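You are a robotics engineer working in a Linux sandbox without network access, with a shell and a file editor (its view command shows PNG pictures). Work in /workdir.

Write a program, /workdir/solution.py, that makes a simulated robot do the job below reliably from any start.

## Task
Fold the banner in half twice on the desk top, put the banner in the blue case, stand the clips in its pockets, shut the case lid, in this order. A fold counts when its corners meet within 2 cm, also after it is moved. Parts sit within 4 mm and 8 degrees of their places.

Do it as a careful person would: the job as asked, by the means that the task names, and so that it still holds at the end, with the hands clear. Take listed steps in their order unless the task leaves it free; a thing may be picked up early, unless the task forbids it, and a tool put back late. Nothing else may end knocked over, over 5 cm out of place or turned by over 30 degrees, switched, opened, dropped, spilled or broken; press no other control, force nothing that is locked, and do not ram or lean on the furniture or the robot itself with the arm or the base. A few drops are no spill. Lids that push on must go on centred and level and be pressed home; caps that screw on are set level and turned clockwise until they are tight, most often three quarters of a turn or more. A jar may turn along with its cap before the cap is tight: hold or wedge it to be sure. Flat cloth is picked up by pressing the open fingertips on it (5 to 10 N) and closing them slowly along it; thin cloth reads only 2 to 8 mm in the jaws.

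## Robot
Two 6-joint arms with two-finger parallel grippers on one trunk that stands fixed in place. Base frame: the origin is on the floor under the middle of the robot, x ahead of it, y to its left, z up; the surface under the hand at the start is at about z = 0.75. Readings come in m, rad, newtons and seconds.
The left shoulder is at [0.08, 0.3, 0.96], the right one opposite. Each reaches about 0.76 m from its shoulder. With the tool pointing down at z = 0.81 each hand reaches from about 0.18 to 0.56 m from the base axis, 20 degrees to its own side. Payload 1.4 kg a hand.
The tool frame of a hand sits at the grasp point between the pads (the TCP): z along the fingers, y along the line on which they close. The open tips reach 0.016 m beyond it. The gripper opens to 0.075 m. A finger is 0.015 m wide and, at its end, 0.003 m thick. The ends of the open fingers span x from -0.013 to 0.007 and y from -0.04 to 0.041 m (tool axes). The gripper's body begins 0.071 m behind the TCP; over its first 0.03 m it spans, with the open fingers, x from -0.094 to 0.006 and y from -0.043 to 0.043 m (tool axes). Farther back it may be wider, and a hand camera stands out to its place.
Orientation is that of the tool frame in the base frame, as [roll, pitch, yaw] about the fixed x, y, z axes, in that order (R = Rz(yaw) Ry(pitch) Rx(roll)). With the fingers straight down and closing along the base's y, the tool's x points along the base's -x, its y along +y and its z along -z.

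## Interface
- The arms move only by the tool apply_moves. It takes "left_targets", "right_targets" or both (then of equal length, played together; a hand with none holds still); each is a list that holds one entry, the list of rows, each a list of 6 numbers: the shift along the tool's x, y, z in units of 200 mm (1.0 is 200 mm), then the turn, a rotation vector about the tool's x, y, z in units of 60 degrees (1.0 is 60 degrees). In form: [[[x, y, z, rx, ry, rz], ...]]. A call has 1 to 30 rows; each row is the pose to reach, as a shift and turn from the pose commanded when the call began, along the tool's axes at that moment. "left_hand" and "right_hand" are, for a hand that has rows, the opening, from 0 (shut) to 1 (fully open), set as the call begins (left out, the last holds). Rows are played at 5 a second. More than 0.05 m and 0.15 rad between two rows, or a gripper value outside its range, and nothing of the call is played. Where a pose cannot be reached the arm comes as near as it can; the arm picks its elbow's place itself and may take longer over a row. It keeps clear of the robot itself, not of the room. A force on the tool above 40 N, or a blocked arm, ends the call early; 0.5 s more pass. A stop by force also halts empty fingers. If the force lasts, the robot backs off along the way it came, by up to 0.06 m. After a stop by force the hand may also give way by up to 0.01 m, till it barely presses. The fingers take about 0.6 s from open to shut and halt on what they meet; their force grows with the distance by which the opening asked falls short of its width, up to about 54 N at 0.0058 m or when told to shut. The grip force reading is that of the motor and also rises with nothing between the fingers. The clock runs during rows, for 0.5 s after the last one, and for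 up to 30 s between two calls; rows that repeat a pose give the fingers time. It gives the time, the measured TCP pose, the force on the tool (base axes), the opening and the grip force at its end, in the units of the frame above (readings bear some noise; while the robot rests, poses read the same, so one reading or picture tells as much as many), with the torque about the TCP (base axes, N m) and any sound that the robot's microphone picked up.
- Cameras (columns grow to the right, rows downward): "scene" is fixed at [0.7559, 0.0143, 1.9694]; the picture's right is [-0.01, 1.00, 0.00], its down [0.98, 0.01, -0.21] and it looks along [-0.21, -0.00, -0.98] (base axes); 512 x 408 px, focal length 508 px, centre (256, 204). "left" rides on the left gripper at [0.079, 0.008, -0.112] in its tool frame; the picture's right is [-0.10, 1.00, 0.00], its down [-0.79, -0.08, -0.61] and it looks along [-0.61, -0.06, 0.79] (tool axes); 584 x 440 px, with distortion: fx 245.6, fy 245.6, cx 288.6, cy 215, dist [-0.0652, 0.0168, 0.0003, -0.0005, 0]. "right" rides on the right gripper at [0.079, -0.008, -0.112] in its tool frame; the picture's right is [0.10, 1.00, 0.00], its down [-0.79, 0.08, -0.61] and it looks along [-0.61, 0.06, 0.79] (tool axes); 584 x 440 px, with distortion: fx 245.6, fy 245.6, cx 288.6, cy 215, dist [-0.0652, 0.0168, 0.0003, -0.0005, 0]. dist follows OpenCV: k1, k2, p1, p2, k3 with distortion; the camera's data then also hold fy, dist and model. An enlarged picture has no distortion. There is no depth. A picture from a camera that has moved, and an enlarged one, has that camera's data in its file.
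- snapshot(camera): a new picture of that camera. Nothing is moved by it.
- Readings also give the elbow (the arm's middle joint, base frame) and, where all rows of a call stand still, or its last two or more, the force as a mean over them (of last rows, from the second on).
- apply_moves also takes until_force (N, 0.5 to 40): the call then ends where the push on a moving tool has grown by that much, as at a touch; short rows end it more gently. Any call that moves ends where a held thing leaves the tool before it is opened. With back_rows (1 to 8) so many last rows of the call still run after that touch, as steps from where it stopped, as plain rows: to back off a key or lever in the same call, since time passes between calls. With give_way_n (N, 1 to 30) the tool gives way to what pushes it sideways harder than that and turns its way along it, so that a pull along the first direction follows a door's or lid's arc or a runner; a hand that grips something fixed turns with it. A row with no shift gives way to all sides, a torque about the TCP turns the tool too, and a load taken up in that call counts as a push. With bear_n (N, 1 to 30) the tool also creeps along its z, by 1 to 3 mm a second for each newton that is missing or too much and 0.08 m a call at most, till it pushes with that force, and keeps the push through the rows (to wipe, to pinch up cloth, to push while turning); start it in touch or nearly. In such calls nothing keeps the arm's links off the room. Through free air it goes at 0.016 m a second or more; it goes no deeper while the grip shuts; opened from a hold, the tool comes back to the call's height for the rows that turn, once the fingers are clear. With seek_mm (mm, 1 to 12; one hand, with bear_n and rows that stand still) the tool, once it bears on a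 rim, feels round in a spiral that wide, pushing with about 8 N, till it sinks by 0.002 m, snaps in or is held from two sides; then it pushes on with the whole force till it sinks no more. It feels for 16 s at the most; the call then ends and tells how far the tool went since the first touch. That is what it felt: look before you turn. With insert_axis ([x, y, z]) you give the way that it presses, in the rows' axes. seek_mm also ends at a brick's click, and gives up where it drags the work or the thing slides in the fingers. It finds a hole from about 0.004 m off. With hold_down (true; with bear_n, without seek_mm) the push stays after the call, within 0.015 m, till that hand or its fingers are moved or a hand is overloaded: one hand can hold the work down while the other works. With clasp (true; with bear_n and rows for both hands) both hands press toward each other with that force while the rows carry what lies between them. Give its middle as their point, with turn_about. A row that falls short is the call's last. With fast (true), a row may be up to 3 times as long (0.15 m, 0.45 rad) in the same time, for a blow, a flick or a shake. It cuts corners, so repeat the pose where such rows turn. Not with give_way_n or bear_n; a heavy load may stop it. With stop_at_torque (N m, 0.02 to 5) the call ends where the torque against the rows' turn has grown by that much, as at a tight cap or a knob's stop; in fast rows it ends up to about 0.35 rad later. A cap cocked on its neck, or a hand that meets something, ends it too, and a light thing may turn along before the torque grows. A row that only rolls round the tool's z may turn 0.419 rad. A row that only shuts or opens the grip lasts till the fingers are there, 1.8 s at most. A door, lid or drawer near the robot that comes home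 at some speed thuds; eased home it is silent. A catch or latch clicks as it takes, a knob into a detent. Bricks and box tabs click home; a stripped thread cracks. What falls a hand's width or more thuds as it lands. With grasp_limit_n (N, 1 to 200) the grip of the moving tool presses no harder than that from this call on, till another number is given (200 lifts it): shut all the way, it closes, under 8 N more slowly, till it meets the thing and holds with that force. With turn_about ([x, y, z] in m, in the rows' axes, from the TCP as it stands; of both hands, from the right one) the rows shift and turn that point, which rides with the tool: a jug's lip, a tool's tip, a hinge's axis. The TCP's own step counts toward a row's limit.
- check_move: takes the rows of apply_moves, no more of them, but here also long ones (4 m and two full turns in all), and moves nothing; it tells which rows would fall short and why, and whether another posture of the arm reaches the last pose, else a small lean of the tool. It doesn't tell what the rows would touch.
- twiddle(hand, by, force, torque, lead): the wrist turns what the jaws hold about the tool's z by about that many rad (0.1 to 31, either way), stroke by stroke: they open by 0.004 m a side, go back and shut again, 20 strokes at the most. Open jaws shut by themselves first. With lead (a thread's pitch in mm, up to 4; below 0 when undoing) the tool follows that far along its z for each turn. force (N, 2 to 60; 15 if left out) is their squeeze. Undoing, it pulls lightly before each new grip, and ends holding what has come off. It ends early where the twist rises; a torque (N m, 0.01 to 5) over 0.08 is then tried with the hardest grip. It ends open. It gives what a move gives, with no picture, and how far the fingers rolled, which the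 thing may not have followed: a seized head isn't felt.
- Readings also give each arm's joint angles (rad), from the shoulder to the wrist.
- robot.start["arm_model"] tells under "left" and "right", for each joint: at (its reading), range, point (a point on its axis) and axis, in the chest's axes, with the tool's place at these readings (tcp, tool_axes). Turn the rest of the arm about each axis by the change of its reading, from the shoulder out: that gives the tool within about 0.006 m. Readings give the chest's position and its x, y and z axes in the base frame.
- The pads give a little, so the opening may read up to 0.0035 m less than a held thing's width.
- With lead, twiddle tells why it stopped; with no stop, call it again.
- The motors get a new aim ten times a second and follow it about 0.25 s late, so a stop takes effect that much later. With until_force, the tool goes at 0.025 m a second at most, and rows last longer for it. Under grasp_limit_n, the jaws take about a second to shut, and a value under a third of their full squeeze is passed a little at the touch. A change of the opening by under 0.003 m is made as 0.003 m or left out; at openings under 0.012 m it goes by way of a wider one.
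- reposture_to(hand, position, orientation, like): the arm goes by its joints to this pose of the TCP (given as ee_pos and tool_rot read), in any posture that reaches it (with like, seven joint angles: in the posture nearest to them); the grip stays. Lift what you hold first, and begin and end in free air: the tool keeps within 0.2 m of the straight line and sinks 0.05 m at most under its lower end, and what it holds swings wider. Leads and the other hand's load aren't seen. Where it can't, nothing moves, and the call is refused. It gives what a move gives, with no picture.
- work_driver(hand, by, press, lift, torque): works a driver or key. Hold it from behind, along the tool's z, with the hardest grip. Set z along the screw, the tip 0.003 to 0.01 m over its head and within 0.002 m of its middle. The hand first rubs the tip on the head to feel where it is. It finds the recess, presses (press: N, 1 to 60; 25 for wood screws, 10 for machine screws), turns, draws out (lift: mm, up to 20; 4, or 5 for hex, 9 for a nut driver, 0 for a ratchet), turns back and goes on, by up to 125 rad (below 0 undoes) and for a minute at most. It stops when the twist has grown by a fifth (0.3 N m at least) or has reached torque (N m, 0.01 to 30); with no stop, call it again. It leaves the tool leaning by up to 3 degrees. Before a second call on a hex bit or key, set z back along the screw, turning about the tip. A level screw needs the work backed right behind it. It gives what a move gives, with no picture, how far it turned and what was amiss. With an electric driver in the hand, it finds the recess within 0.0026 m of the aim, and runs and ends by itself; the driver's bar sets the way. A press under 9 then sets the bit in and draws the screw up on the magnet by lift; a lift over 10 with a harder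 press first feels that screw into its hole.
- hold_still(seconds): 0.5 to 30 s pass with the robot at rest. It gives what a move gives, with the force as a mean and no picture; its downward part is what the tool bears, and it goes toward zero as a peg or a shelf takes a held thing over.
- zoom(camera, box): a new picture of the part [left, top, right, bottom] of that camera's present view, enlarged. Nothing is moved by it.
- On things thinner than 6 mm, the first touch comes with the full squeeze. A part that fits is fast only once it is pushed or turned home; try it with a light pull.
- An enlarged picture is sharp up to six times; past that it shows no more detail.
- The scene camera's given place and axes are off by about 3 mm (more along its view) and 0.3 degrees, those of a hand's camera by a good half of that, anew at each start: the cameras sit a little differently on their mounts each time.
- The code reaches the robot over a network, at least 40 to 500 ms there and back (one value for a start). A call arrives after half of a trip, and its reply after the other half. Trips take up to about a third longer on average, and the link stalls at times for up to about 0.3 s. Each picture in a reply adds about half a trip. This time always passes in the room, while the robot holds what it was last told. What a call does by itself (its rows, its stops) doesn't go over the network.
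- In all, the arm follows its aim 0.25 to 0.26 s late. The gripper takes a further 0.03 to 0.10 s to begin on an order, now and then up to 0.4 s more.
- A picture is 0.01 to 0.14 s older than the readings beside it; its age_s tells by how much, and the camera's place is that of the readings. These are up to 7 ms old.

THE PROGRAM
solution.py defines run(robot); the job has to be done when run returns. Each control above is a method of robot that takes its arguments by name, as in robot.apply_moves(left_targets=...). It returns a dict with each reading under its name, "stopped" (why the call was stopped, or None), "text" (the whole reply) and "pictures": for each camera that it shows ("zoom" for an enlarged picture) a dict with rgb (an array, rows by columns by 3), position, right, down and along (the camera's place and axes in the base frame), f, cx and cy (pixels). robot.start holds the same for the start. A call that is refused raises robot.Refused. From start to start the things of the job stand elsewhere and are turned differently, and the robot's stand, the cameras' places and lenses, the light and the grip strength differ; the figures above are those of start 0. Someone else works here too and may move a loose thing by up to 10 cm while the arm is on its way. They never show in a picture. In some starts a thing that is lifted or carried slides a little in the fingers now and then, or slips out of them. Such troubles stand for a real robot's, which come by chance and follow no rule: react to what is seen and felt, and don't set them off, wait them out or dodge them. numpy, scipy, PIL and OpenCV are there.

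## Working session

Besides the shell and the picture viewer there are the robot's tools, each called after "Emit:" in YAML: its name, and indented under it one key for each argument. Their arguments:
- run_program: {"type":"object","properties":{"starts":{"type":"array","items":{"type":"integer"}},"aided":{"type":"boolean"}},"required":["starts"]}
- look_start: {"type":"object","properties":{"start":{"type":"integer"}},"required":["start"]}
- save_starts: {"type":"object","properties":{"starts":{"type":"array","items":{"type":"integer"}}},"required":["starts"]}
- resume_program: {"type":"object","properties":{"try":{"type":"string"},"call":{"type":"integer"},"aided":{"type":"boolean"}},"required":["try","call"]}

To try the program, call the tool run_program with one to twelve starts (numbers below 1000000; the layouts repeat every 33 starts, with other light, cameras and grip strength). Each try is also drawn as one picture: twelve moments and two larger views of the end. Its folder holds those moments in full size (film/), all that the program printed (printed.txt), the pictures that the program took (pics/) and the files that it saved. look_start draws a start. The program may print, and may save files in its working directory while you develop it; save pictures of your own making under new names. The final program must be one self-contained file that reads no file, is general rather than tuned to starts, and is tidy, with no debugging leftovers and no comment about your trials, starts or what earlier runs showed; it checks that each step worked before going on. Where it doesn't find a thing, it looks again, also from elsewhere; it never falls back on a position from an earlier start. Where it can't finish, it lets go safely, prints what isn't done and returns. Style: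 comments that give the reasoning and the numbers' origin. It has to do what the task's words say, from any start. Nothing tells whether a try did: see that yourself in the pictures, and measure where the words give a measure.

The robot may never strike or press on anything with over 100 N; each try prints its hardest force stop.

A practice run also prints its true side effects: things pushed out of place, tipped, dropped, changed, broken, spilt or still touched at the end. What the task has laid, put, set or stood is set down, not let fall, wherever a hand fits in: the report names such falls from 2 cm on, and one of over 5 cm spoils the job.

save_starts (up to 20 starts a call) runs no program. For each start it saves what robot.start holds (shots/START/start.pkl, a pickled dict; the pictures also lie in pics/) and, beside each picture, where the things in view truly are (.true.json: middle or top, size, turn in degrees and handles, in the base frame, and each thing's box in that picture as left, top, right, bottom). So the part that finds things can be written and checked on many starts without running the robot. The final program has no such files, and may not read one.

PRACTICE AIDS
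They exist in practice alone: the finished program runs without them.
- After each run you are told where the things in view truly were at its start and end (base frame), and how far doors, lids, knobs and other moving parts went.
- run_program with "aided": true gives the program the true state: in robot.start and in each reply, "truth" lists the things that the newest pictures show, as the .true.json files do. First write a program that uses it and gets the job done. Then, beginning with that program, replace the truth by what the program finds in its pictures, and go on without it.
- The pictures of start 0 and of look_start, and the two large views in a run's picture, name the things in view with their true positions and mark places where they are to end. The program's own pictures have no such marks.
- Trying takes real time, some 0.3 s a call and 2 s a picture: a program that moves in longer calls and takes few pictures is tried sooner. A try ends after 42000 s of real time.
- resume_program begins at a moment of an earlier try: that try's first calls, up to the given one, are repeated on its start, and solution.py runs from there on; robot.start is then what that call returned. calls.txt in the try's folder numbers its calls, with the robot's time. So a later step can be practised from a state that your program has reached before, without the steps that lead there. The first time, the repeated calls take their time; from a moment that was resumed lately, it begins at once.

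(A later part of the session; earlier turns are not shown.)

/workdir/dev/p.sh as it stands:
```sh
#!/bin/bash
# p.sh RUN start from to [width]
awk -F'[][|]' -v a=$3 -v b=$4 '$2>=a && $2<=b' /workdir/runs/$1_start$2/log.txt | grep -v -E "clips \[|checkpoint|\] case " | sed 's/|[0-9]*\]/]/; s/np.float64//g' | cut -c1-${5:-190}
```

```bash
cd /workdir; cat dev/f1.py; cat dev/dbg.py; cat dev/e26.py; ls runs/053_start123 | head -30; ls runs/053_start123 | wc -l; tail -3 runs/053_start1{23,12,15,21,03}/log.txt | cut -c1-120
```

```text
# f1.py RUN start:time ... the zoomed scene picture taken at that time, with rectified crop
import sys,glob,os,cv2,numpy as np
R=sys.argv[1]; cols=int(sys.argv[2]); W=int(sys.argv[3]); ims=[]
for spec in sys.argv[4:]:
    s,t=spec.split(':'); d=f'/workdir/runs/{R}_start{s}'
    calls=[l.split() for l in open(d+'/calls.txt') if l[0].isdigit()]
    shots=[float(c[1]) for c in calls if c[3] in('snapshot','zoom')]
    fs=sorted([f for f in glob.glob(d+'/pics/*.png') if not os.path.basename(f).startswith('000')],key=lambda f:int(os.path.basename(f).split('_')[0]))
    c=[(abs(u-float(t)),-k,f) for k,(f,u) in enumerate(zip(fs,shots)) if 'zoom' in f]
    near=[x for x in c if x[0]<min(c)[0]+2.5]
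    import json
    f=max(near,key=lambda x:json.load(open(x[2][:-4]+'.json'))['f'])[2]
    i=np.clip(cv2.imread(f)*1.3,0,255).astype(np.uint8); k=W/max(i.shape[:2]); i=cv2.resize(i,None,fx=k,fy=k,interpolation=cv2.INTER_AREA)
    o=np.zeros((W*8//10,W,3),np.uint8); o[:min(len(o),len(i)),:i.shape[1]]=i[:len(o),:W]; cv2.putText(o,spec,(3,16),0,.55,(0,255,255),2); ims.append(o)
ims+=[ims[0]*0]*(-len(ims)%cols)
cv2.imwrite('/workdir/v/a.png',np.vstack([np.hstack(ims[k:k+cols]) for k in range(0,len(ims),cols)]))
_job=run
import time as _time, pickle as _pickle
_T0=_time.time()
_A=[None]
def log(*x):
    t=_A[0].state['time'] if _A[0] else 0
    with open('log.txt','a') as f: print(f"[{t}|{_time.time()-_T0:.0f}]",*x,file=f)
def thing(r,name): return [t for t in r.get('truth',[]) if t['name']==name]
def show(a,tag,hands=HANDS):
    _A[0]=a
    for h in hands:
        p,R=a.pose(h)
        log(tag,h[0],p.round(3),'err',np.round((p-a.aim[h][0])*1000).astype(int),np.round(np.degrees(turn_between(a.aim[h][1],R))).astype(int),'F',a.state[h+'_force'],'gap',a.gap(h),(a.state['stopped'] or '')[:90])
def mm(v): return str(np.round(np.asarray(v)*1000).astype(int).tolist()).replace(' ','')
def corners(r):
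    t=thing(r,'banner')
    return np.array(t[0]['own_corners']) if t else None
def ban(r,tag=''):
    t=thing(r,'banner')
    if t:
        C=np.array(t[0]['own_corners'])
        log('  ban',tag,mm(C-[0,0,.75]),t[0].get('lies_open'),mm(t[0]['top_z']-.75),mm([norm(C[i]-C[(i+1)%4]) for i in range(4)])); return C
def hung(s,tag,hand='left'):
    s.eyes.robot.snapshot(camera='scene'); C=corners(s.eyes.robot.last)
    if C is not None and tag in('single','taut'): log('  ',tag,[mm(np.linalg.norm(C-fingertips(s.arms.pose(h)),axis=1)/10) for h in ([hand] if tag=='single' else HANDS)])
    elif C is not None: log('  ',tag,mm((C-s.arms.pose(hand)[0])/10),mm([norm(C[i]-C[(i+1)%4]) for i in range(4)]))
def proj0(c,p):
    d=np.array(p)-c['position']; z=d@c['along']
    return np.array([c['cx']+c['f']*(d@c['right'])/z,c['cy']+c['f']*(d@c['down'])/z])
def zoom_at(robot,c,p,half):
    u=proj0(c,p); r=half*c['f']/((np.array(p)-c['position'])@c['along'])
    box=[max(0,int(u[0]-r)),max(0,int(u[1]-r)),min(512,int(u[0]+r)),min(408,int(u[1]+r))]
    return robot.zoom(camera='scene',box=box)
def lean(hand,p,yaw=None,tmin=0.0,room=0.2):
    o=outward(hand,p)
    for t in np.arange(tmin,1.5,0.05):
        R=tool(o if yaw is None else yaw,t,o)
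        if joint_room(hand,np.array(p),R)>room: return np.array(p),R
    log('unreachable',hand,p); return np.array(p),tool(o if yaw is None else yaw,0.6,o)
import re as _re
CAP=[400]
class TimeUp(BaseException): pass
class Spy:
    "keeps the truth of the last picture"
    def __init__(s,r): s.r=r; s.start=r.start; s.last=r.start; s.Refused=r.Refused; s.n=0; s.t=0; s.ex=''
    def __getattr__(s,k):
        f=getattr(s.r,k)
        def g(*a,**kw):
            out=f(*a,**kw); s.n+=1
            s.t=out.get('time',getattr(s,'t',0))
            if out.get('pictures'): s.last=out
            for t in out.get('truth') or []:
                if t['name']=='blue case':
                    c=np.array([*t['centre'][:2],t['yaw']*.002]); o=vars(s).setdefault('c0',c)
                    if norm(c-o)>.004: s.c0=c; log('CASE MOVED',mm(c[:2]-o[:2]),round((c[2]-o[2])/.002))
            if out.get('stopped'): log('STOP',out['stopped'].split(';')[0].replace('stopped in ','').replace('the force on the tool passed its limit at','FORCE')[:70],*([] if 'left the tool' in out['stopped'] else [(out[h+'_ee_pos'],out[h+'_force'],np.round(out[h+'_joint angles'],2).tolist(),len(kw.get(h+'_targets',[[]])[0]),np.round(kw.get(h+'_targets',[[[0]]])[0][-1],2).tolist()) for h in HANDS if h+' hand' in out['stopped']]))
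            if k not in('snapshot','zoom'):
                ex=[l for l in out.get('text','').splitlines() if l.strip() and not _re.match(r'(time|left_|right_|chest|stopped)',l) and 'stopped in row' not in l and 'joints allow' not in l and 'stops so far' not in l]
                if ex and ' '.join(ex)!=getattr(s,'ex',''): s.ex=' '.join(ex); log('TEXT',s.n,s.ex[:330])
            if s.t>CAP[0]: raise TimeUp()
            return out
        return g
def run(robot):
    import traceback
    try: main(Spy(robot))
    except TimeUp: log('TIME UP')
    except Exception: log(traceback.format_exc()[-900:])
_N=[0]
def save_view(v,label=''):
    im=np.ascontiguousarray(v.camera.sample(v.camera.rgb,v.chart.points)[...,::-1])
    px=lambda p:tuple(int(round(x)) for x in ((p-v.chart.low)/v.chart.cell)[::-1])
    if v.found:
        for p in v.line[::3]: cv2.circle(im,px(p),0,(0,255,0),-1)
        for t in v.tips:
            col=(0,255,255)
            for e in t.edges: cv2.line(im,px(t.place),px(t.place+e*0.02),col,1)
            cv2.putText(im,f'{np.degrees(t.angle):.0f}',px(t.place-0.016*t.inward),0,0.6,col,2)
    cv2.putText(im,label+f' A={v.area:.3f}',(3,im.shape[0]-8),0,0.7,(255,255,255),2)
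    _N[0]+=1; cv2.imwrite(f'view{_N[0]:02d}.jpg',im)
CK={}
def checkpoint(tag,a,e,extra=None):
    A={k:v for k,v in vars(a).items() if k!='robot'}; A['state']={k:v for k,v in a.state.items() if k not in('pictures','truth')}
    E={k:v for k,v in vars(e).items() if k not in('robot','arms','overview','case','first_case')}
    ov=dict(vars(e.overview)); ov['rgb']=e.overview.rgb.shape
    _pickle.dump(dict(n=a.robot.n,A=A,E=E,ov=ov,case=vars(e.case),first=vars(e.first_case),extra=extra,t=a.robot.t),open(f'ck_{tag}.pkl','wb'))
    log('checkpoint',tag,a.robot.n)
def restore(robot):
    import base64
    cks=[_pickle.loads(base64.b64decode(v)) for v in CK.values()]
    c=min(cks,key=lambda c:abs(c['t']-robot.start['time'])); log('restored',c['n'],c['t'],robot.start['time'])
    def mk(cls,d): o=cls.__new__(cls); vars(o).update(d); return o
    a=mk(Arms,{'shift':{h:np.zeros(3) for h in HANDS},'clicks':0,'adrift':set(),**c['A']}); a.robot=robot; e=mk(Eyes,c['E']); e.robot,e.arms=robot,a
    e.overview=mk(Camera,c['ov']); e.overview.rgb=np.zeros(c['ov']['rgb'],np.uint8); e.case=mk(Case,c['case']); e.first_case=mk(Case,c['first'])
    robot.n=c['n']; _A[0]=a; robot.extra=c['extra']
    return a,e
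def begin(robot):
    if CK and robot.start.get('time',1)>0: return restore(robot)
    a=Arms(robot); _A[0]=a; e=Eyes(robot,a)
    a.follow({k:[(a.aim[k][0]+[0,0,0.04],a.aim[k][1]),PARKED[k]] for k in HANDS},speed=0.4)
    Crew(a,e).locate_case(); calibrate(e); checkpoint('cal',a,e)
    return a,e
def start_no():
    import os,re
    return os.getcwd()
def which(robot):
    "layout number from the truth"
    b=thing(robot.start,'banner')[0]['own_corners'][0]
    return min(LAYOUTS,key=lambda k:norm(np.array(LAYOUTS[k])-b))
def tclips(robot): log('  true',[(t['centre'],t['yaw'],t['tilt']) for t in robot.last.get('truth',[]) if 'clip' in t['name'] or t['name']=='blue case'])
LAYOUTS={0: [0.41, 0.13, 0.774], 1: [0.371, 0.095, 0.752], 2: [0.264, 0.204, 0.766], 3: [0.355, 0.111, 0.76], 4: [0.384, 0.037, 0.776], 5: [0.43, -0.028, 0.779], 6: [0.461, 0.215, 0.751], 7: [0.455, 0.172, 0.764], 8: [0.339, 0.218, 0.768], 9: [0.455, 0.103, 0.768], 10: [0.451, 0.269, 0.766], 11: [0.374, 0.198, 0.764], 12: [0.416, 0.285, 0.763], 13: [0.463, 0.358, 0.768], 14: [0.434, 0.213, 0.751], 15: [0.409, 0.361, 0.765], 16: [0.43, -0.039, 0.76], 17: [0.359, 0.042, 0.765], 18: [0.434, 0.183, 0.754], 19: [0.412, 0.157, 0.77], 20: [0.351, 0.272, 0.754], 21: [0.394, 0.184, 0.766], 22: [0.449, 0.252, 0.764], 23: [0.359, 0.181, 0.765], 24: [0.354, 0.311, 0.776], 25: [0.341, 0.253, 0.765], 26: [0.44, 0.336, 0.768], 27: [0.438, 0.376, 0.759], 28: [0.355, 0.179, 0.762], 29: [0.404, -0.034, 0.76], 30: [0.4, 0.203, 0.773], 31: [0.424, 0.162, 0.751], 32: [0.388, 0.235, 0.758]}
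def dbg_view(v,s): save_view(v); ban(s.eyes.robot.last)
def dbg_hung(s,*a): hung(s,*a)
_V={}
def dbg_near(v,hand): _V[hand]=v
def dbg_corner(ex,c,hand):
    v=_V[hand]
    log('  corner',hand[0],'exp',mm(ex.place),'got',c and (mm(c.place-ex.place),mm(c.missing)))
    im=np.ascontiguousarray(v.camera.sample(v.camera.rgb,v.chart.points)[...,::-1])
    px=lambda p:tuple(int(round(x)) for x in ((p-v.chart.low)/v.chart.cell)[::-1])
    if v.found:
        for p in v.line[v.seen][::3]: cv2.circle(im,px(p),0,(0,255,0),-1)
    cv2.circle(im,px(ex.place),2,(255,255,0),-1)
    if c: cv2.circle(im,px(c.place),2,(0,0,255),-1)
    _N[0]+=1; cv2.imwrite(f'corner{_N[0]:02d}.jpg',im)
def dbg_pinch(s,ps,tag):
    a=s.arms
    for p in ps:
        q,R=a.pose(p.hand); t=fingertips((q,R))-fingertips(p.pose(0))
        p.note=(getattr(p,'note','') if tag!='press' else '')+f" {tag} {1000*t[:2]@p.closing:.0f},{1000*t[:2]@across(p.closing):.0f},{1000*t[2]:.0f}"
        if tag=='up': log('pinch',p.hand[0],mm(p.tip.place),f'ang {np.degrees(p.tip.angle):.0f} yaw {np.degrees(p.yaw):.0f} tilt {p.tilt:.1f} askew {np.degrees(np.arccos(min(1,p.closing@p.tip.inward))):.0f}',p.note,'gap',a.gap(p.hand))
        if tag=='up': s.eyes.robot.snapshot(camera=p.hand)
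def inlane(C,lane): return mm([[*lane.local(c[:2]-lane.origin),c[2]-.75] for c in C])
def dbg_release(s,tag,lane,places):
    a=s.arms
    if tag in('down','open','pinched'):
        for h in HANDS:
            if stride(a.aim[h],PARKED[h])>.01: s.eyes.robot.snapshot(camera=h)
    C=corners(s.eyes.robot.last)
    if tag=='down': log('  tips',[(inlane([fingertips(a.pose(h))],lane),places and mm(lane.local(fingertips(a.pose(h))[:2]-places[h])),round(np.degrees(yaw_of(a.pose(h)[1])-lane.slant)),round(float(np.arccos(-a.pose(h)[1][2,2])),2)) for h in HANDS])
    if C is not None: log('  ',tag,inlane(C,lane))
def truth_now(s):
    s.eyes.robot.snapshot(camera='scene'); return corners(s.eyes.robot.last)
def dbg_halves(s,tag,lane):
    C=truth_now(s)
    if C is None: return
    m=(fingertips(s.arms.pose('left'))+fingertips(s.arms.pose('right')))/2
    log('  ',tag,mm([[*lane.local((c-m)[:2]),(c-m)[2]] for c in C]),'span',mm(s.span()))
def dbg_single(s,hand,lane):
    C=truth_now(s); s.eyes.robot.snapshot(camera=hand)
    if C is None: return
    m=fingertips(s.arms.pose(hand)); log('   hung1',mm([[*lane.local((c-m)[:2]),(c-m)[2]] for c in C]),'gap',s.arms.gap(hand))
def dbg_fold(s,n,lane):
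    C=corners(s.eyes.robot.last)
    if C is None: return True
    if n==1:
        i=np.argsort(C[:,:2]@lane.left); e=[]
        for k in (i[2:],i[:2]):
            k=k[np.argsort(C[k,2])]; e.append(C[k[1]]-C[k[0]])
        worst=max(map(norm,e)); log('FOLD1 true',mm(worst),'top-bottom l,r',[mm([*lane.local(x[:2]),x[2]]) for x in e],inlane(C,lane))
    else:
        worst=max(norm(p-q) for p in C for q in C); log('FOLD%d true'%n,mm(worst),inlane(C,lane))
    checkpoint(f'fold{n}',s.arms,s.eyes,(lane.origin,lane.slant))
    s.worst=worst
    if n<3:
        save_view(lane.view,f"{s.arms.state['time']:.0f} F{n} {1000*worst:.0f}")
        for k in ([0,1] if n==1 else [int(lane.near[1].place[0]<lane.near[0].place[0])]): shot2(s.eyes,lane.near[k],f'{s.arms.state["time"]:.0f} F{n} {1000*worst:.0f}')
    return worst<(.06 if n==1 else .09)
def dbg_pocket(s,pocket):
    T=s.eyes.robot.last.get('truth',[]); c=[t for t in T if t['name']=='blue case']
    cl=[t for t in T if 'clip' in t['name']]
    if cl:
        q=s.arms.pose('right')[0]; t=min(cl,key=lambda t:norm(np.array(t['centre'])-q))
        o=np.array(c[0]['centre'][:2]) if c else s.case.place
        log('    true',mm(np.array(t['centre'])-[o[0]+POCKET_X,o[1]+pocket,.769]),t['yaw'],t['tilt'],c and (c[0]['centre'][:2],c[0]['yaw']),'F',s.arms.state['right_force'])
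def dbg_steps(s,pocket,steps):
    if not getattr(s,'stepwise',False): yield steps; return
    for part in (steps[:2],steps[2:3],steps[3:4],steps[4:]):
        yield part
        if part[-1] is not steps[-1]: s.eyes.robot.snapshot(camera='right'); dbg_pocket(s,pocket)
def dbg_lid(s,tag,shift):
    s.eyes.robot.snapshot(camera='right'); a=s.arms
    log('lid',tag,'shift',mm(shift),'err',mm(a.pose('right')[0]-a.aim['right'][0]),'gap',a.gap('right'),a.state['right_force'],[(t['name'],t.get('now'),t.get('centre')) for t in s.eyes.robot.last.get('truth',[]) if t['name'] in('case lid','blue case')])
def dbg_seated(s,pocket):
    cam=s.eyes.from_hand('right'); case=s.eyes.case_from('right',cam); dbg_pocket(s,pocket)
    if case: seated_in(cam,*case,pocket)
_K=[0]
def shot(e,hand,p,r,tag):
    "zoomed picture round p with the true corners drawn in"
    robot=e.robot
    if hand=='scene':
        cam=e.scene(box_corners(np.array(p)-[r,r,0],np.array(p)+[r,r,0.01]))
    else:
        a=e.arms; c0=e.from_hand(hand); u=np.clip(c0.pixels(np.array(p)),r,[584-r,440-r])
        cam=Camera(robot.zoom(camera=hand,box=[int(u[0]-r),int(u[1]-r),int(u[0]+r),int(u[1]+r)])['pictures']['zoom'])
        (ra,rx),(pt,ax)=a.reading(hand),a.pose(hand)
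        cam=cam.moved(np.append(pt-ra,turn_between(rx,ax)),ra); cam=cam.moved((e.mount_error[hand].reshape(2,3)@ax.T).ravel(),pt)
    im=np.clip(cam.rgb[...,::-1]*1.4,0,255).astype(np.uint8).copy(); C=ban(robot.last,tag)
    for c in ([] if C is None else C):
        u,v=(tuple(int(x) for x in np.clip(cam.pixels(q),-999,1999)) for q in (c,at(c,0))); cv2.circle(im,u,3,(0,0,255),-1); cv2.line(im,u,v,(0,255,0),1)
    cv2.putText(im,tag,(3,22),0,.7,(0,255,255),2); _K[0]+=1; cv2.imwrite(f'shot{_K[0]:02d}.jpg',im); return C
def shot2(e,t,tag):
    global log
    keep,log=log,lambda *x:None
    try: shot(e,'scene',at(t.place+0.025*t.inward,0),0.06,tag)
    finally: log=keep
def dbg_view(v,s): save_view(v,f"{s.arms.state['time']:.0f}")
def dbg_sheet(s,sheet):
    C=corners(s.eyes.robot.last)
    if C is None or sheet.view.area<.06: return
    i=np.argsort(C[:,:2]@sheet.ahead); out=[]
    for k in (i[:2],i[2:]):
        for j in k[np.argsort(-C[k,:2]@sheet.left)]: out.append(f'{j}:'+mm([*sheet.local(C[j,:2]-sheet.origin),C[j,2]-.75]))
    log('  TRUE',' '.join(out))
def dbg_enough(s,sheet,turns): return turns>=getattr(s,'enough',9) and s.is_open(sheet)
def dbg_keel(s,tag,strip):
    o=strip.point(0.1); cam=s.eyes.scene(box_corners(at(o,0)-[.17,.25,0],at(o,0)+[.17,.25,.01])); C=corners(s.eyes.robot.last)
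    _K[0]+=1; im=np.clip(cam.rgb[...,::-1]*1.3,0,255).astype(np.uint8).copy(); cv2.putText(im,tag,(3,22),0,.7,(0,255,255),2); cv2.imwrite(f'shot{_K[0]:02d}.jpg',im)
    if C is not None: log('  keel',tag,inlane(C,strip),[s.arms.gap(h) for h in HANDS])
def dbg_hover(s,hand):
    s.eyes.robot.snapshot(camera=hand)

def dbg_fold(s,n,lane,*size):
    if not lane: log('FOLD%d not laid'%n); return
    C=corners(s.eyes.robot.last); worst=-.001; neat=size and lane.is_neat(*size)
    if C is not None and n==1:
        i=np.argsort(C[:,:2]@lane.left); e=[]
        for k in (i[2:],i[:2]):
            k=k[np.argsort(C[k,2])]; e.append(C[k[1]]-C[k[0]])
        worst=max(map(norm,e)); log('FOLD1 true',mm(worst),neat,'top-bottom l,r',[mm([*lane.local(x[:2]),x[2]]) for x in e],inlane(C,lane))
    elif C is not None:
        worst=max(norm(p-q) for p in C for q in C); log('FOLD%d true'%n,mm(worst),neat,inlane(C,lane))
    checkpoint(f'fold{n}_{s.arms.robot.n}',s.arms,s.eyes,(lane.origin,lane.slant))
    if n<3: save_view(lane.view,f"{s.arms.state['time']:.0f} F{n} {1000*worst:.0f}")

def dbg_print(p): return [round(float(p.view.printed(p,(a,a+.04),(-.06,.06))),2) for a in (0,.04,.08,.12,.16)]
_ai=Arms.__init__
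def _ai2(s,r): _A[0]=None; _ai(s,r); _A[0]=s
Arms.__init__=_ai2
_f1=Folder.fold_once
def _f2(s,k): checkpoint(f'flat_{s.arms.robot.n}',s.arms,s.eyes); return _f1(s,k)
Folder.fold_once=_f2
_sc=ClipHands.stand_clips
def _sc2(s): checkpoint('stowed',s.arms,s.eyes); _sc(s); checkpoint('clips',s.arms,s.eyes)
ClipHands.stand_clips=_sc2


def dbg_slide(s,ps):
    for p in ps:
        if p.scoop and len(ps)==1 and p.tip.angle>3:
            t=fingertips(s.arms.pose(p.hand))-fingertips(p.pose(0)); p.note+=f" {1000*(t[:2]@p.closing+s.arms.gap(p.hand)/2-p.opening/2):.0f}"
def dbg_spread(s,tag,lane):
    C=corners(s.eyes.robot.last)
    if C is not None: log('  ',tag,mm(max(norm(p-q) for p in C for q in C)),inlane(C,lane))

_tr=Folder.take_ridge
def _tr2(s,k):
    r=_tr(s,k); dbg_keel(s,k.hand,k.ridge); return r
Folder.take_ridge=_tr2

def dbg_stowed(s):
    c=s.case; shot(s.eyes,'scene',c.point([-.03,.085,.006]),.05,'stowed')

def dbg_light(s,hands):
    a=s.arms
    if not all(s.holds(h,PINCHED) for h in hands): return ''
    a.grip(dict.fromkeys(hands,0.0),grasp_limit_n=4,wait=2,despite=(LOST,)); g=[a.gap(h) for h in hands]
    a.grip(dict.fromkeys(hands,0.0),grasp_limit_n=30,despite=(LOST,)); return f'light {g} again {[a.gap(h) for h in hands]}'
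LIGHT=[False]
def dbg_nip(s,ps,tag):
    a=s.arms
    for p in ps:
        t=a.pose(p.hand)[0]-a.aim[p.hand][0]
        p.note=getattr(p,'note','')+f" {tag} {1000*t[:2]@p.closing:.0f},{1000*t[:2]@across(p.closing):.0f},{1000*t[2]:.0f}"
        if tag=='risen' and (LIGHT[0] or len(ps)==1): s.eyes.robot.snapshot(camera=p.hand)
        if tag!='risen':
            log('pleat',p.hand[0],mm(p.tip.place),f'yaw {np.degrees(p.yaw):.0f} tilt {p.tilt:.1f}',p.note,'gap',a.gap(p.hand)); p.note=''
            if LIGHT[0] or len(ps)==1: s.eyes.robot.snapshot(camera=p.hand)
    if tag=='nipped' and LIGHT[0]: log('  ',dbg_light(s,[p.hand for p in ps]))
def _lit(f):
    def g(s,*k):
        LIGHT[0]=True
        try: return f(s,*k)
        finally: LIGHT[0]=False
    return g
Folder.fold_once=_lit(Folder.fold_once); Spreader.unfold=_lit(Spreader.unfold)


def dbg_close(s,hand,tag):
    im=s.eyes.robot.zoom(camera=hand,box=[199,105,379,249])['pictures']['zoom']['rgb']
    im=np.clip(im[::-1,::-1,::-1]*1.35,0,255).astype(np.uint8); cv2.imwrite(f"close_{s.arms.state['time']:06.1f}_{hand[0]}_{tag}.jpg",im)
def dbg_ridge(s,edge,strip,widths):
    if not strip: log('RIDGE',edge,'not held'); return
    C=corners(s.eyes.robot.last); log('  keel rid'+str(edge),C is not None and inlane(C,strip),[0,0],'seen',mm(widths-strip.widths()))
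    save_view(strip.view,f"{s.arms.state['time']:.0f} ridge{edge}")
def dbg_hover(s,hand): dbg_close(s,hand,'h')
CLOSE=[False]
_dp=dbg_pinch
def dbg_pinch(s,ps,tag):
    _dp(s,ps,tag)
    if CLOSE[0]: dbg_close(s,'left',tag)
def dbg_nip(s,ps,tag):
    a=s.arms
    for p in ps:
        t=a.pose(p.hand)[0]-a.aim[p.hand][0]
        p.note=getattr(p,'note','')+f" {tag} {1000*t[:2]@p.closing:.0f},{1000*t[:2]@across(p.closing):.0f},{1000*t[2]:.0f}"
        if tag!='risen':
            log('pleat',p.hand[0],mm(p.tip.place),f'yaw {np.degrees(p.yaw):.0f} tilt {p.tilt:.1f}',mm([p.opening,p.stroke]),p.note,'gap',a.gap(p.hand),dbg_light(s,[p.hand]) if CLOSE[0] else ''); p.note=''
        if LIGHT[0] and tag=='risen' or CLOSE[0]: dbg_close(s,p.hand,tag)
_pl=ClothHands.pleat
def _pl2(s,ps):
    CLOSE[0]=len(ps)==1 and ps[0].tip.inward[0]>0
    try: return _pl(s,ps)
    finally: CLOSE[0]=False
ClothHands.pleat=_pl2
_hv=ClothHands.hover
def _hv2(s,ps):
    r=_hv(s,ps)
    if CLOSE[0]: dbg_close(s,'left','hover')
    return r
ClothHands.hover=_hv2

def dbg_light(s,hands): return ''
def main(robot):
    CAP[0]=800
    _job(robot)
calls.txt
film
film.png
log.txt
pics
printed.txt
solution.py
view01.jpg
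view02.jpg
view03.jpg
view04.jpg
view05.jpg
view06.jpg
view07.jpg
view08.jpg
view09.jpg
view10.jpg
view11.jpg
view12.jpg
view13.jpg
view14.jpg
view15.jpg
view16.jpg
view17.jpg
view18.jpg
view19.jpg
view20.jpg
view21.jpg
view22.jpg
view23.jpg
50tail: option used in invalid context -- 3
```

```bash
cd /workdir; for d in runs/053_start* ; do echo -n "$d: "; grep -E '^\[[0-9]' $d/log.txt | tail -n1 | cut -c1-60; done; python3 dev/f1.py 053 4 400 123:267 123:445 123:467 123:510 123:550 123:570 123:611 123:653
```

```text
runs/053_start101: [765.4|5632] case [383,-610] [ -6.1 105. ] 0.11
runs/053_start102: [515.2|3133] STOP row 1 (left hand): the arm was blocked ([0
runs/053_start103: [1064.3|7004] tab [-30,30] 275
runs/053_start105: [1299.1|9234] TIME UP
runs/053_start108: [1096.2|7273] tab [-30,31] 275
runs/053_start111: [1297.6|8592] TIME UP
runs/053_start112: [1298.2|9395] TIME UP
runs/053_start115: [1298.3|8702] TIME UP
runs/053_start119: [1295.3|9566] TIME UP
runs/053_start121: [1087.7|5762] tab [-32,29] 276
runs/053_start123: [1297.2|9488] TIME UP
runs/053_start99: [1297.2|9206] TIME UP
```

View /workdir/v/a.png

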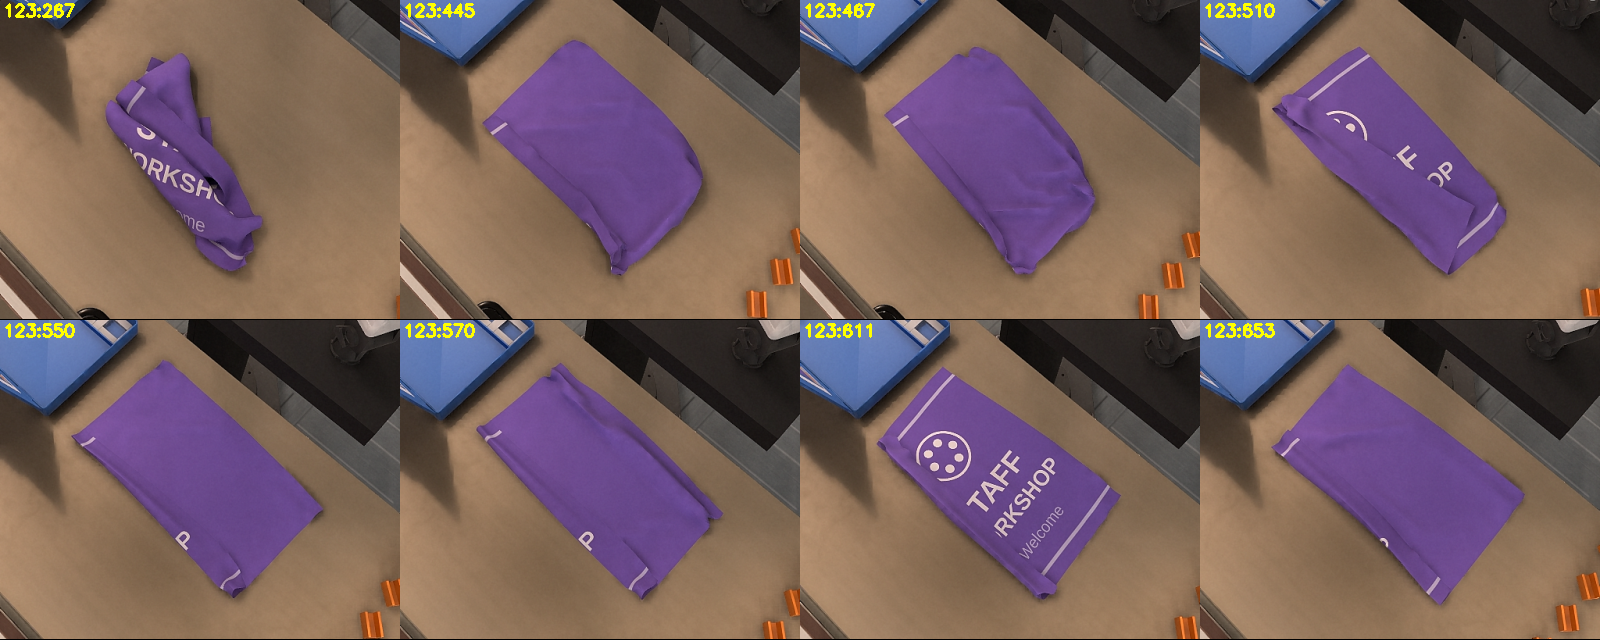

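```bash
cd /workdir; dev/p.sh 053 101 425 560 260 | grep -v TRUE; grep -n -E "^[0-9]+ +(5[2-5][0-9])" runs/053_start101/calls.txt | cut -c1-150 | head -50; grep -h "TIGHT" runs/05[13]_start*/log.txt | head -30; grep -E "checkpoint (stowed|clips)" runs/053_start10[38]/log.txt
```

```text
[431.4] pleat l [416,387] yaw 88 tilt 0.0 [60,36]  press -2,0,0 shut 24,-0,0 risen -1,0,-0 nipped -0,-0,0 gap 0.0022 
[431.4] pleat r [417,-13] yaw 91 tilt 0.0 [60,36]  press -0,-1,2 shut -22,-3,3 risen 1,1,-0 nipped 1,1,-3 gap 0.004 
[446.2]    single ['[3,2,39,39]']
[449.2] trailing r exp [360,-35] off [-91,105] from holder 261 2.1
[461.6] pinch r [269,70] ang 94 yaw 141 tilt 0.0 askew 0  press -0,-1,4 shut 38,-3,4 up 24,-2,22 gap 0.0022
[468.9] taut 390
[468.9]    taut ['[3,3,38,39]', '[41,42,17,9]']
[479.2]    single ['[36,38,15,8]']
[482.3] trailing l exp [360,95] off [17,-27] from holder 322 0.8
[489.6] STOP row 1 (left hand): the held thing left the tool
[493.8] pinch l [377,68] ang 91 yaw 25 tilt 0.0 askew 0  press -2,2,1 shut 25,4,1 up 23,-1,22 gap 0.0022
[501.3] taut 422
[501.3]    taut ['[22,1,37,44]', '[36,43,17,9]']
[513.9]    single ['[22,1,39,47]']
[517.0] trailing r exp [360,-35] off [-9,-19] from holder 369 0.3
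[528.1] pinch r [351,-54] ang 86 yaw -3 tilt 0.0 askew 0  press -3,-0,1 shut 22,-4,1 up 26,0,26 gap 0.0022
[538.3] taut 489
[538.3]    taut ['[25,1,38,50]', '[36,49,26,0]']
[538.3] lane [315,193] 0.0 cost 4.8
[544.0]    shaken [[4,-16,-19],[0,0,0],[-5,-32,-21],[1,-47,-1]] [251,381,261,360]
[551.8] upper right striped right 0.18
[556.1] TIGHT ROUTE right -0.009 0.006
[556.1] CASE MOVED [-56,-338] -6
[559.6] trailing r exp [367,107] off [-11,26] from holder 363 0.5
375:375 520.3 s apply_moves
376:376 521.5 s apply_moves
377:377 523.1 s apply_moves
378:378 524.4 s apply_moves
379:379 525.6 s apply_moves
380:380 526.9 s apply_moves
381:381 528.1 s apply_moves
382:382 528.2 s snapshot
383:383 531.7 s apply_moves
384:384 532.5 s apply_moves
385:385 533.2 s apply_moves
386:386 534.2 s apply_moves
387:387 535.1 s apply_moves
388:388 535.9 s apply_moves
389:389 536.7 s apply_moves
390:390 537.5 s apply_moves
391:391 538.3 s apply_moves
392:392 538.4 s snapshot
393:393 539.8 s apply_moves
394:394 544.0 s apply_moves
395:395 544.1 s snapshot
396:396 546.3 s apply_moves
397:397 551.8 s apply_moves
398:398 551.9 s zoom
399:399 553.5 s apply_moves
400:400 554.7 s apply_moves
401:401 556.1 s apply_moves
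402:402 559.6 s apply_moves
403:403 559.6 s zoom
[301.6|1777] TIGHT ROUTE right 0.008 0.002
[556.1|4068] TIGHT ROUTE right -0.009 0.006
[941.3|6828] TIGHT ROUTE right 0.012 0.003
[1196.2|8844] TIGHT ROUTE right 0.012 0.004
runs/053_start103/log.txt:[828.6|6239] checkpoint stowed 535
runs/053_start103/log.txt:[1024.9|6867] checkpoint clips 661
runs/053_start108/log.txt:[862.5|6503] checkpoint stowed 604
runs/053_start108/log.txt:[1060.8|7140] checkpoint clips 730
```

```bash
cd /workdir; cat src/40_eyes.py | head -60; cat dev/lib.py; cat dev/mock.py
```

```text
# ---------------------------------------------------------------------------------------------
# Looking
# ---------------------------------------------------------------------------------------------

# Drawn back and aside, the hands hide least of the desk from the scene camera.
PARKED = {hand: (np.array([0.16, 0.5 * SIDE[hand], 1.0]), tool(0.9 * SIDE[hand])) for hand in HANDS}


class Eyes:
    """Takes pictures with the cameras' true places, and keeps track of the case."""

    def __init__(self, robot, arms):
        self.robot, self.arms = robot, arms
        self.overview = Camera(robot.start["pictures"]["scene"])
        self.scene_error = np.zeros(6)
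        self.mount_error = {hand: np.zeros(6) for hand in HANDS}
        self.case = self.first_case = None

    def scene(self, points=None):
        """A picture of the scene camera, enlarged to just hold the given points."""
        if points is None:
            camera = Camera(self.robot.snapshot(camera="scene")["pictures"]["scene"])
        else:
            pixels, size = self.overview.pixels(points), np.array(self.overview.rgb.shape[1::-1])
            low = np.clip(np.floor(pixels.min(0)) - 3, 0, size - 20)
            high = np.clip(np.ceil(pixels.max(0)) + 4, low + 20, size)
            camera = Camera(self.robot.zoom(camera="scene", box=[int(v) for v in (*low, *high)])["pictures"]["zoom"])
        camera = camera.moved(self.scene_error, self.overview.position)
        camera.hidden = self._behind_arms(camera, HANDS)
        return camera

    def from_hand(self, hand):
        arms = self.arms
        camera = Camera(self.robot.snapshot(camera=hand)["pictures"][hand])
        (read_at, read_axes), (point, axes) = arms.reading(hand), arms.pose(hand)
        camera = camera.moved(np.append(point - read_at, turn_between(read_axes, axes)), read_at)
        camera = camera.moved((self.mount_error[hand].reshape(2, 3) @ axes.T).ravel(), point)
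        # The outline of fingers and gripper, traced in a picture and taken back into the tool's axes.
        mask = np.zeros(camera.rgb.shape[:2], np.uint8)
        finger = np.array([[0.007, 0, 0.017], [0.007, 0.004, 0.017], [-0.005, 0.016, -0.015], [-0.028, 0.06, -0.038],
                           [-0.045, 0.05, -0.055], [-0.045, 0, -0.04]]) + [0, arms.gap(hand) / 2, 0]
        body = np.array([[x, y, z] for x, z in ((-0.03, -0.038), (-0.06, -0.13)) for y in (-0.075, 0.075)])
        for part in (finger, finger * [1, -1, 1], body):
            fill_hull(mask, camera.pixels(point + part @ axes.T))
        camera.hidden = cv2.dilate(mask, disc(3)) > 0
        return camera

    def _behind_arms(self, camera, hands):
        """The pixels that the arms may hide, from generous boxes round their links."""
        mask = np.zeros(camera.rgb.shape[:2], np.uint8)
        cube = box_corners([-1] * 3, [1] * 3)
        for hand in hands:
            point, axes = self.arms.pose(hand)
            links = [np.append(ARM_ROOT[hand], SHOULDER_Z), np.array(self.arms.state[hand + "_elbow"]),
                     point - axes @ (WRIST_TO_TCP + [0, 0, WRIST_LINK]), point - axes @ (WRIST_TO_TCP - [0, 0, 0.05])]
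            for start, end, girth in zip(links, links[1:], (0.04, 0.04, 0.05)):
                fill_hull(mask, camera.pixels(np.vstack([start + girth * cube, end + girth * cube])))
            half = self.arms.gap(hand) / 2
            fingers = np.vstack([box_corners([-0.013, -half - 0.004, 0], [0.007, half + 0.004, TIP]),
                                 box_corners([-0.085, -0.06, -0.11], [0.006, 0.06, -0.06])])
import glob,json,pickle,os,sys
exec(''.join(open(f).read() for f in sorted(glob.glob('/workdir/src/*.py')))+open('/workdir/dev/dbg.py').read())
np.set_printoptions(precision=4,suppress=True,linewidth=200)
def log(*x): print(*x)
def load(png):
    d=json.load(open(png[:-4]+'.json')); d['rgb']=cv2.imread(png)[...,::-1].copy(); c=Camera(d); c.hidden=np.zeros(c.rgb.shape[:2],bool); return c
"""kinematic mock: python3 dev/mock.py START  (runs solution.py)"""
import sys,os,pickle,json,time
os.environ["OMP_NUM_THREADS"]=os.environ["OPENBLAS_NUM_THREADS"]="1"
os.makedirs('/tmp/mock',exist_ok=True)
exec(open('/workdir/solution.py').read())
np.set_printoptions(precision=3,suppress=True,linewidth=200)
class Mock:
    class Refused(Exception): pass
    def __init__(s,n,clipsonly=False):
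        s.start=pickle.load(open(f'/workdir/shots/{n}/start.pkl','rb'))
        T=json.load(open(f'/workdir/shots/{n}/pics/000_scene.true.json'))['things']; s.start['truth']=T
        l=[x for x in T if x['name']=='case lid'][0]; s.case=Case(l['pivot'][0]-.131,l['pivot'][1],0)
        s.clips=[[np.array([*x['centre'][:2],.75]),yawed(np.radians(x['yaw']))] for x in T if 'clip' in x['name']]
        s.cmd={h:(np.array(s.start[h+'_ee_pos']),Rotation.from_euler('xyz',s.start[h+'_tool_rot']).as_matrix()) for h in HANDS}
        s.q={h:joints_for(h,*s.cmd[h])[0] for h in HANDS}; s.gap={h:.075 for h in HANDS}; s.held={}; s.t=0
        s.cam={}
        for h in HANDS:
            p=s.start['pictures'][h]; o,R=s.cmd[h]; s.cam[h]=(R.T@(np.array(p['position'])-o),[R.T@np.array(p[k]) for k in('right','down','along')])
        s.o=s.case.place+[-.175,0]; s.stage=0; s.minclear=1
        s.polys=[[(.12,.47),(.18,.48),(.25,.53),(.33,.5),(.33,.38),(.2,.4),(.17,.45)],[(.12,.24),(.17,.3),(.15,.5),(.07,.5),(.06,.32)],
                 [(.26,.2),(.26,.68),(.03,.53),(.08,.44),(.03,.36)],[(.04,.19),(.3,.22),(.3,.56),(.04,.59)],[(.04,.19),(.34,.19),(.34,.59),(.04,.59)],[(.04,.19),(.19,.19),(.19,.59),(.04,.59)],[(.04,.19),(.19,.19),(.19,.39),(.04,.39)],[(.13,-.1),(.28,-.1),(.28,.1),(.13,.1)]]
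    def lp(s,P): return np.array([s.lane.point(*p) for p in P])
    def stripes(s):
        return []
    def poly(s):
        if s.stage==0: return np.array(s.polys[0])+s.o
        if s.stage==1: return pose_for(s.holder,s.q[s.holder])[0][:2]+SIDE[s.holder]*np.array([(0,-.36),(.06,-.26),(.04,-.12),(-.04,-.12),(-.06,-.26)])
        if s.stage==2: return s.lp([(.24,-.25),(.24,.25),(0,.085),(.06,0),(0,-.085)])
        if s.stage==3: return s.lp([(0,-.209),(.255,-.209),(.255,.209),(0,.209)])
        if s.stage==4: w=[.21,.2,.192,.192][min(s.gath,3)]; return s.lp([(0,-w),(.147,-w),(.147,w),(0,w)])
        if s.stage==5: return s.lp([(0,-.074),(.205,-.074),(.205,.074),(0,.074)])
        return np.array([(.131,-.1),(.281,-.1),(.281,.1),(.131,.1)])+s.o
    def state(s):
        r=dict(time=round(s.t,1),stopped=None,text='',pictures={})
        for h in HANDS:
            p,R=pose_for(h,s.q[h]); r.update({h+'_ee_pos':p.tolist(),h+'_tool_rot':Rotation.from_matrix(R).as_euler('xyz').tolist(),h+'_finger_gap':s.gap[h],h+'_force':[0,0,0],h+'_joint angles':[0]*7,h+'_elbow':arm_spheres(h,(p,R))[0][0].tolist()})
        return r
    def reposture_to(s,hand,position,orientation,like=None):
        s.cmd[hand]=(np.array(position),Rotation.from_euler('xyz',orientation).as_matrix()); s.q[hand]=joints_for(hand,*s.cmd[hand])[0]; s.t+=1; return s.state()
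    def hold_still(s,seconds): s.t+=seconds; return s.state()
    def apply_moves(s,**k):
        n=0; track={}
        for h in HANDS:
            p,R=pose_for(h,s.q[h])
            if h+'_hand' in k and k[h+'_hand']*.075>0.001 and h not in s.held: s.gap[h]=k[h+'_hand']*.075
            if h+'_hand' in k:
                assert h+'_targets' in k
                g=k[h+'_hand']*.075
                if g==0 and s.gap[h]>0.001 and h not in s.held:
                    near=[c for c in s.clips if norm(c[0]+[0,0,.025]-p)<.03]
                    if near: c=near[0]; s.held[h]=(c,R.T@(c[0]-p),R.T@c[1]); s.gap[h]=.024
                    elif p[2]<.79: s.held[h]='cloth'; s.gap[h]=.003; s.gath+=s.stage==4; s.stage+= s.stage in(0,5)
                    elif norm(p-s.case.on_lid(.27))<.02: s.held[h]='lid'; s.gap[h]=.06
                    else: s.gap[h]=0
                elif g>0:
                    s.held.pop(h,None)
                    s.gap[h]=g
            if h+'_targets' in k:
                rows=np.array(k[h+'_targets'][0]); assert 1<=len(rows)<=30 and n in(0,len(rows)); n=len(rows); o,A=s.cmd[h]; last=(o,A)
                for r in rows:
                    pose=(o+A@r[:3]*.2,A@turn(r[3:]*np.pi/3))
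                    if stride(last,pose)>(.15 if k.get('fast') else .05): raise s.Refused('row too long')
                    last=pose; q=joints_for(h,*pose)[0]; s.q[h]=np.clip(s.q[h],q-JOINT_DRAG/.8,q+JOINT_DRAG/.8); now=pose_for(h,s.q[h])
                    if s.held.get(h)=='lid': v=s.case.local(now[0])-HINGE; s.case.lid=np.arctan2(v[2],-v[0]); s.case.lid*=s.case.lid>.15
                    c=s.case.clearance(h,now,False)
                    if c<0.01 and s.held.get(h)!='lid' and s.case.lid>1: log('MOCK near lid',h,round(c,3),now[0].round(3))
                    low=arm_spheres(h,now); z=(low[0][:,2]-low[1])[[5,6,7,8,9,14,15]].min()
                    if z<.75: log('MOCK low',h,round(z,3))
                    bb=np.linalg.norm(np.maximum(np.abs(low[0]-[0,0,.45])-[.163,.44,.4],0),axis=1)-low[1]
                    if bb.min()<0.005: log('MOCK beam',h,round(bb.min(),3),bb.argmin())
                    track.setdefault(h,[]).append(now)
                s.cmd[h]=last
                if isinstance(s.held.get(h),tuple): c,dp,dR=s.held[h]; p,R=pose_for(h,s.q[h]); c[0],c[1]=p+R@dp,R@dR; c[0][2]=max(c[0][2],.754 if norm(p[:2]-s.case.place)<.16 else .75)
        D=[between_arms({h:track[h][i] if h in track else pose_for(h,s.q[h]) for h in HANDS}) for i in range(n)]
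        if min(D)<0.005: log('MOCK arms near',round(min(D),3),np.argmin(D),n)
        s.t+=.2*n+.7; return s.state()
    def render(s,pic,shape):
        pic=dict(pic,rgb=np.zeros(shape+(3,),np.uint8)); c=Camera(pic)
        px=np.stack(np.meshgrid(np.arange(shape[1]),np.arange(shape[0])),-1).reshape(-1,2); rays=c.rays(px)
        rgb=np.tile([150.,135,110],(len(px),1)); depth=np.full(len(px),np.inf)
        cs=s.case.solid()
        if s.stage>=6: k=np.flatnonzero((cs.paints==1)&(abs(cs.halves[:,1]-POCKET_HALF[1])<1e-4)); cs.middles[k,2]-=.0075
        parts=[(cs,[(150,150,160),(50,95,190)])]+[(CLIP.placed(*k),[0,(210,110,45)]) for k in s.clips]
        parts.append((Solid.of([([-.28,-.025,-.002],[-.258,.025,.002],1)],.01).placed(s.case.point(HINGE),turn([0,s.case.lid,0])),[0,(210,110,45)]))
        for so,col in parts:
            P=c.pixels(so.edges()[0]); m=((px>P.min(0)-9)&(px<P.max(0)+9)).all(1); i=np.flatnonzero(m)
            if len(i)==0: continue
            pa,d=so.trace(c.position,rays[i]); hit=d<depth[i]
            for v in (0,1): rgb[i[hit&(pa==v)]]=col[v]
            depth[i[hit]]=d[hit]
        m=np.zeros(shape,np.uint8); P=s.poly(); P=np.vstack([np.linspace(a,b,9) for a,b in zip(P,np.roll(P,-1,0))]); cv2.fillPoly(m,[(c.pixels([at(p,.003) for p in P])*8).round().astype(np.int32)],1,shift=3)
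        rgb[(m.ravel()>0)&((depth==np.inf)|(s.stage>=6))]=(85,50,140)
        for P in s.stripes():
            m=np.zeros(shape,np.uint8); P=s.lp(P); P=np.vstack([np.linspace(a,b,9) for a,b in zip(P,np.roll(P,-1,0))]); cv2.fillPoly(m,[(c.pixels([at(p,.003) for p in P])*8).round().astype(np.int32)],1,shift=3)
            rgb[(m.ravel()>0)&(depth==np.inf)]=(170,160,190)
        pic['rgb']=cv2.GaussianBlur(rgb.reshape(shape+(3,)),(0,0),.7).astype(np.uint8); return pic
    def reply(s,k,pic):
        s.t+=.2; P=s.poly()
        return dict(time=round(s.t,1),pictures={k:pic},stopped=None,text='',truth=[dict(name='banner',own_corners=[at(p,0.004).round(3).tolist() for p in (P[[0,0,3,3]] if s.stage==4 else P[[0]*4] if s.stage>=5 else P[[0,2,7,9]] if len(P)==10 else P[:4])],lies_open=0,top_z=0)]+[dict(name='clip',centre=c[0].round(4).tolist(),yaw=round(np.degrees(bearing(c[1][:,0]))),tilt=0) for c in s.clips])
    def snapshot(s,camera):
        pic=dict(s.start['pictures'][camera])
        if camera!='scene':
            p,R=pose_for(camera,s.q[camera]); o,ax=s.cam[camera]; pic.update(position=p+R@o,right=R@ax[0],down=R@ax[1],along=R@ax[2])
        return s.reply(camera,s.render(pic,pic['rgb'].shape[:2]))
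    def zoom(s,camera,box):
        if camera!='scene': return s.reply('zoom',dict(rgb=np.zeros((40,50,3),np.uint8)))
        p=dict(s.start['pictures']['scene']); k=min(512/(box[2]-box[0]),408/(box[3]-box[1]))
        p['f']*=k; p['cx']=(p['cx']-box[0])*k; p['cy']=(p['cy']-box[1])*k
        if 'fy' in p: p['fy']*=k
        return s.reply('zoom',s.render(p,(int(k*(box[3]-box[1])),int(k*(box[2]-box[0])))))
_sp=ClothHands.span; ClothHands.span=lambda s:min(_sp(s),(0.39 if M.tails<2 else 0.475) if M.stage<2 else 0.38)
_ly=Spreader.lay; _tt=Spreader.take_tail; _bl=Folder.best_lane; _rl=Folder.release
def ly(s,grasp,k):
    r=_ly(s,grasp,k)
    if r: M.lane=r; M.stage=min(M.stage+1,3); log('MOCK stage',M.stage,'lane',mm(M.lane.origin-M.o),round(M.lane.slant,2))
    return r
def tt(s,h): M.holder=h; M.tails+=1; return _tt(s,h)
def bl(s,*k): r=_bl(s,*k); M.next=r[0] or M.next; return r
def rl(s,ways,opening=0.06):
    _rl(s,ways,opening)
    if opening==0.04 and M.folding and (len(ways)==2 or M.stage==4 and 'right' in M.held): M.lane=M.next; M.stage+=1
Spreader.lay=ly; Spreader.take_tail=tt; Folder.best_lane=bl; Folder.release=rl; _fo=Folder.fold_once; Folder.fold_once=lambda s,k:setattr(M,'folding',1) or _fo(s,k); Mock.gath=Mock.tails=Mock.passes=Mock.folding=0; Mock.holder='left'
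_fl=Folder.flatten; _tk=Folder.take_ridge; Mock.fails=int(os.environ.get('FAILS',0))
def fl(s): M.gath=0; return _fl(s)
def tk(s,k):
    r=_tk(s,k); M.fails-=1; return r and M.fails<0
Folder.flatten=fl; Folder.take_ridge=tk
n=int(sys.argv[1]); os.makedirs(f'/tmp/mock/{n}',exist_ok=True); os.chdir(f'/tmp/mock/{n}'); os.system('rm -f log.txt view*')
M=Mock(n); M.lane=Lane(M.o+[.04,.44],0.0); M.stage=int(sys.argv[2]) if len(sys.argv)>2 else 0
cv2.setNumThreads(1)
if os.environ.get('CLOTH'): M.clips=[]; ClipHands.stand_clips=ClipHands.clear_lane=LidHand.shut_lid=lambda s,*k:None
run(M); sys.stdout.write(open('log.txt').read() if os.path.exists('log.txt') else '')
```

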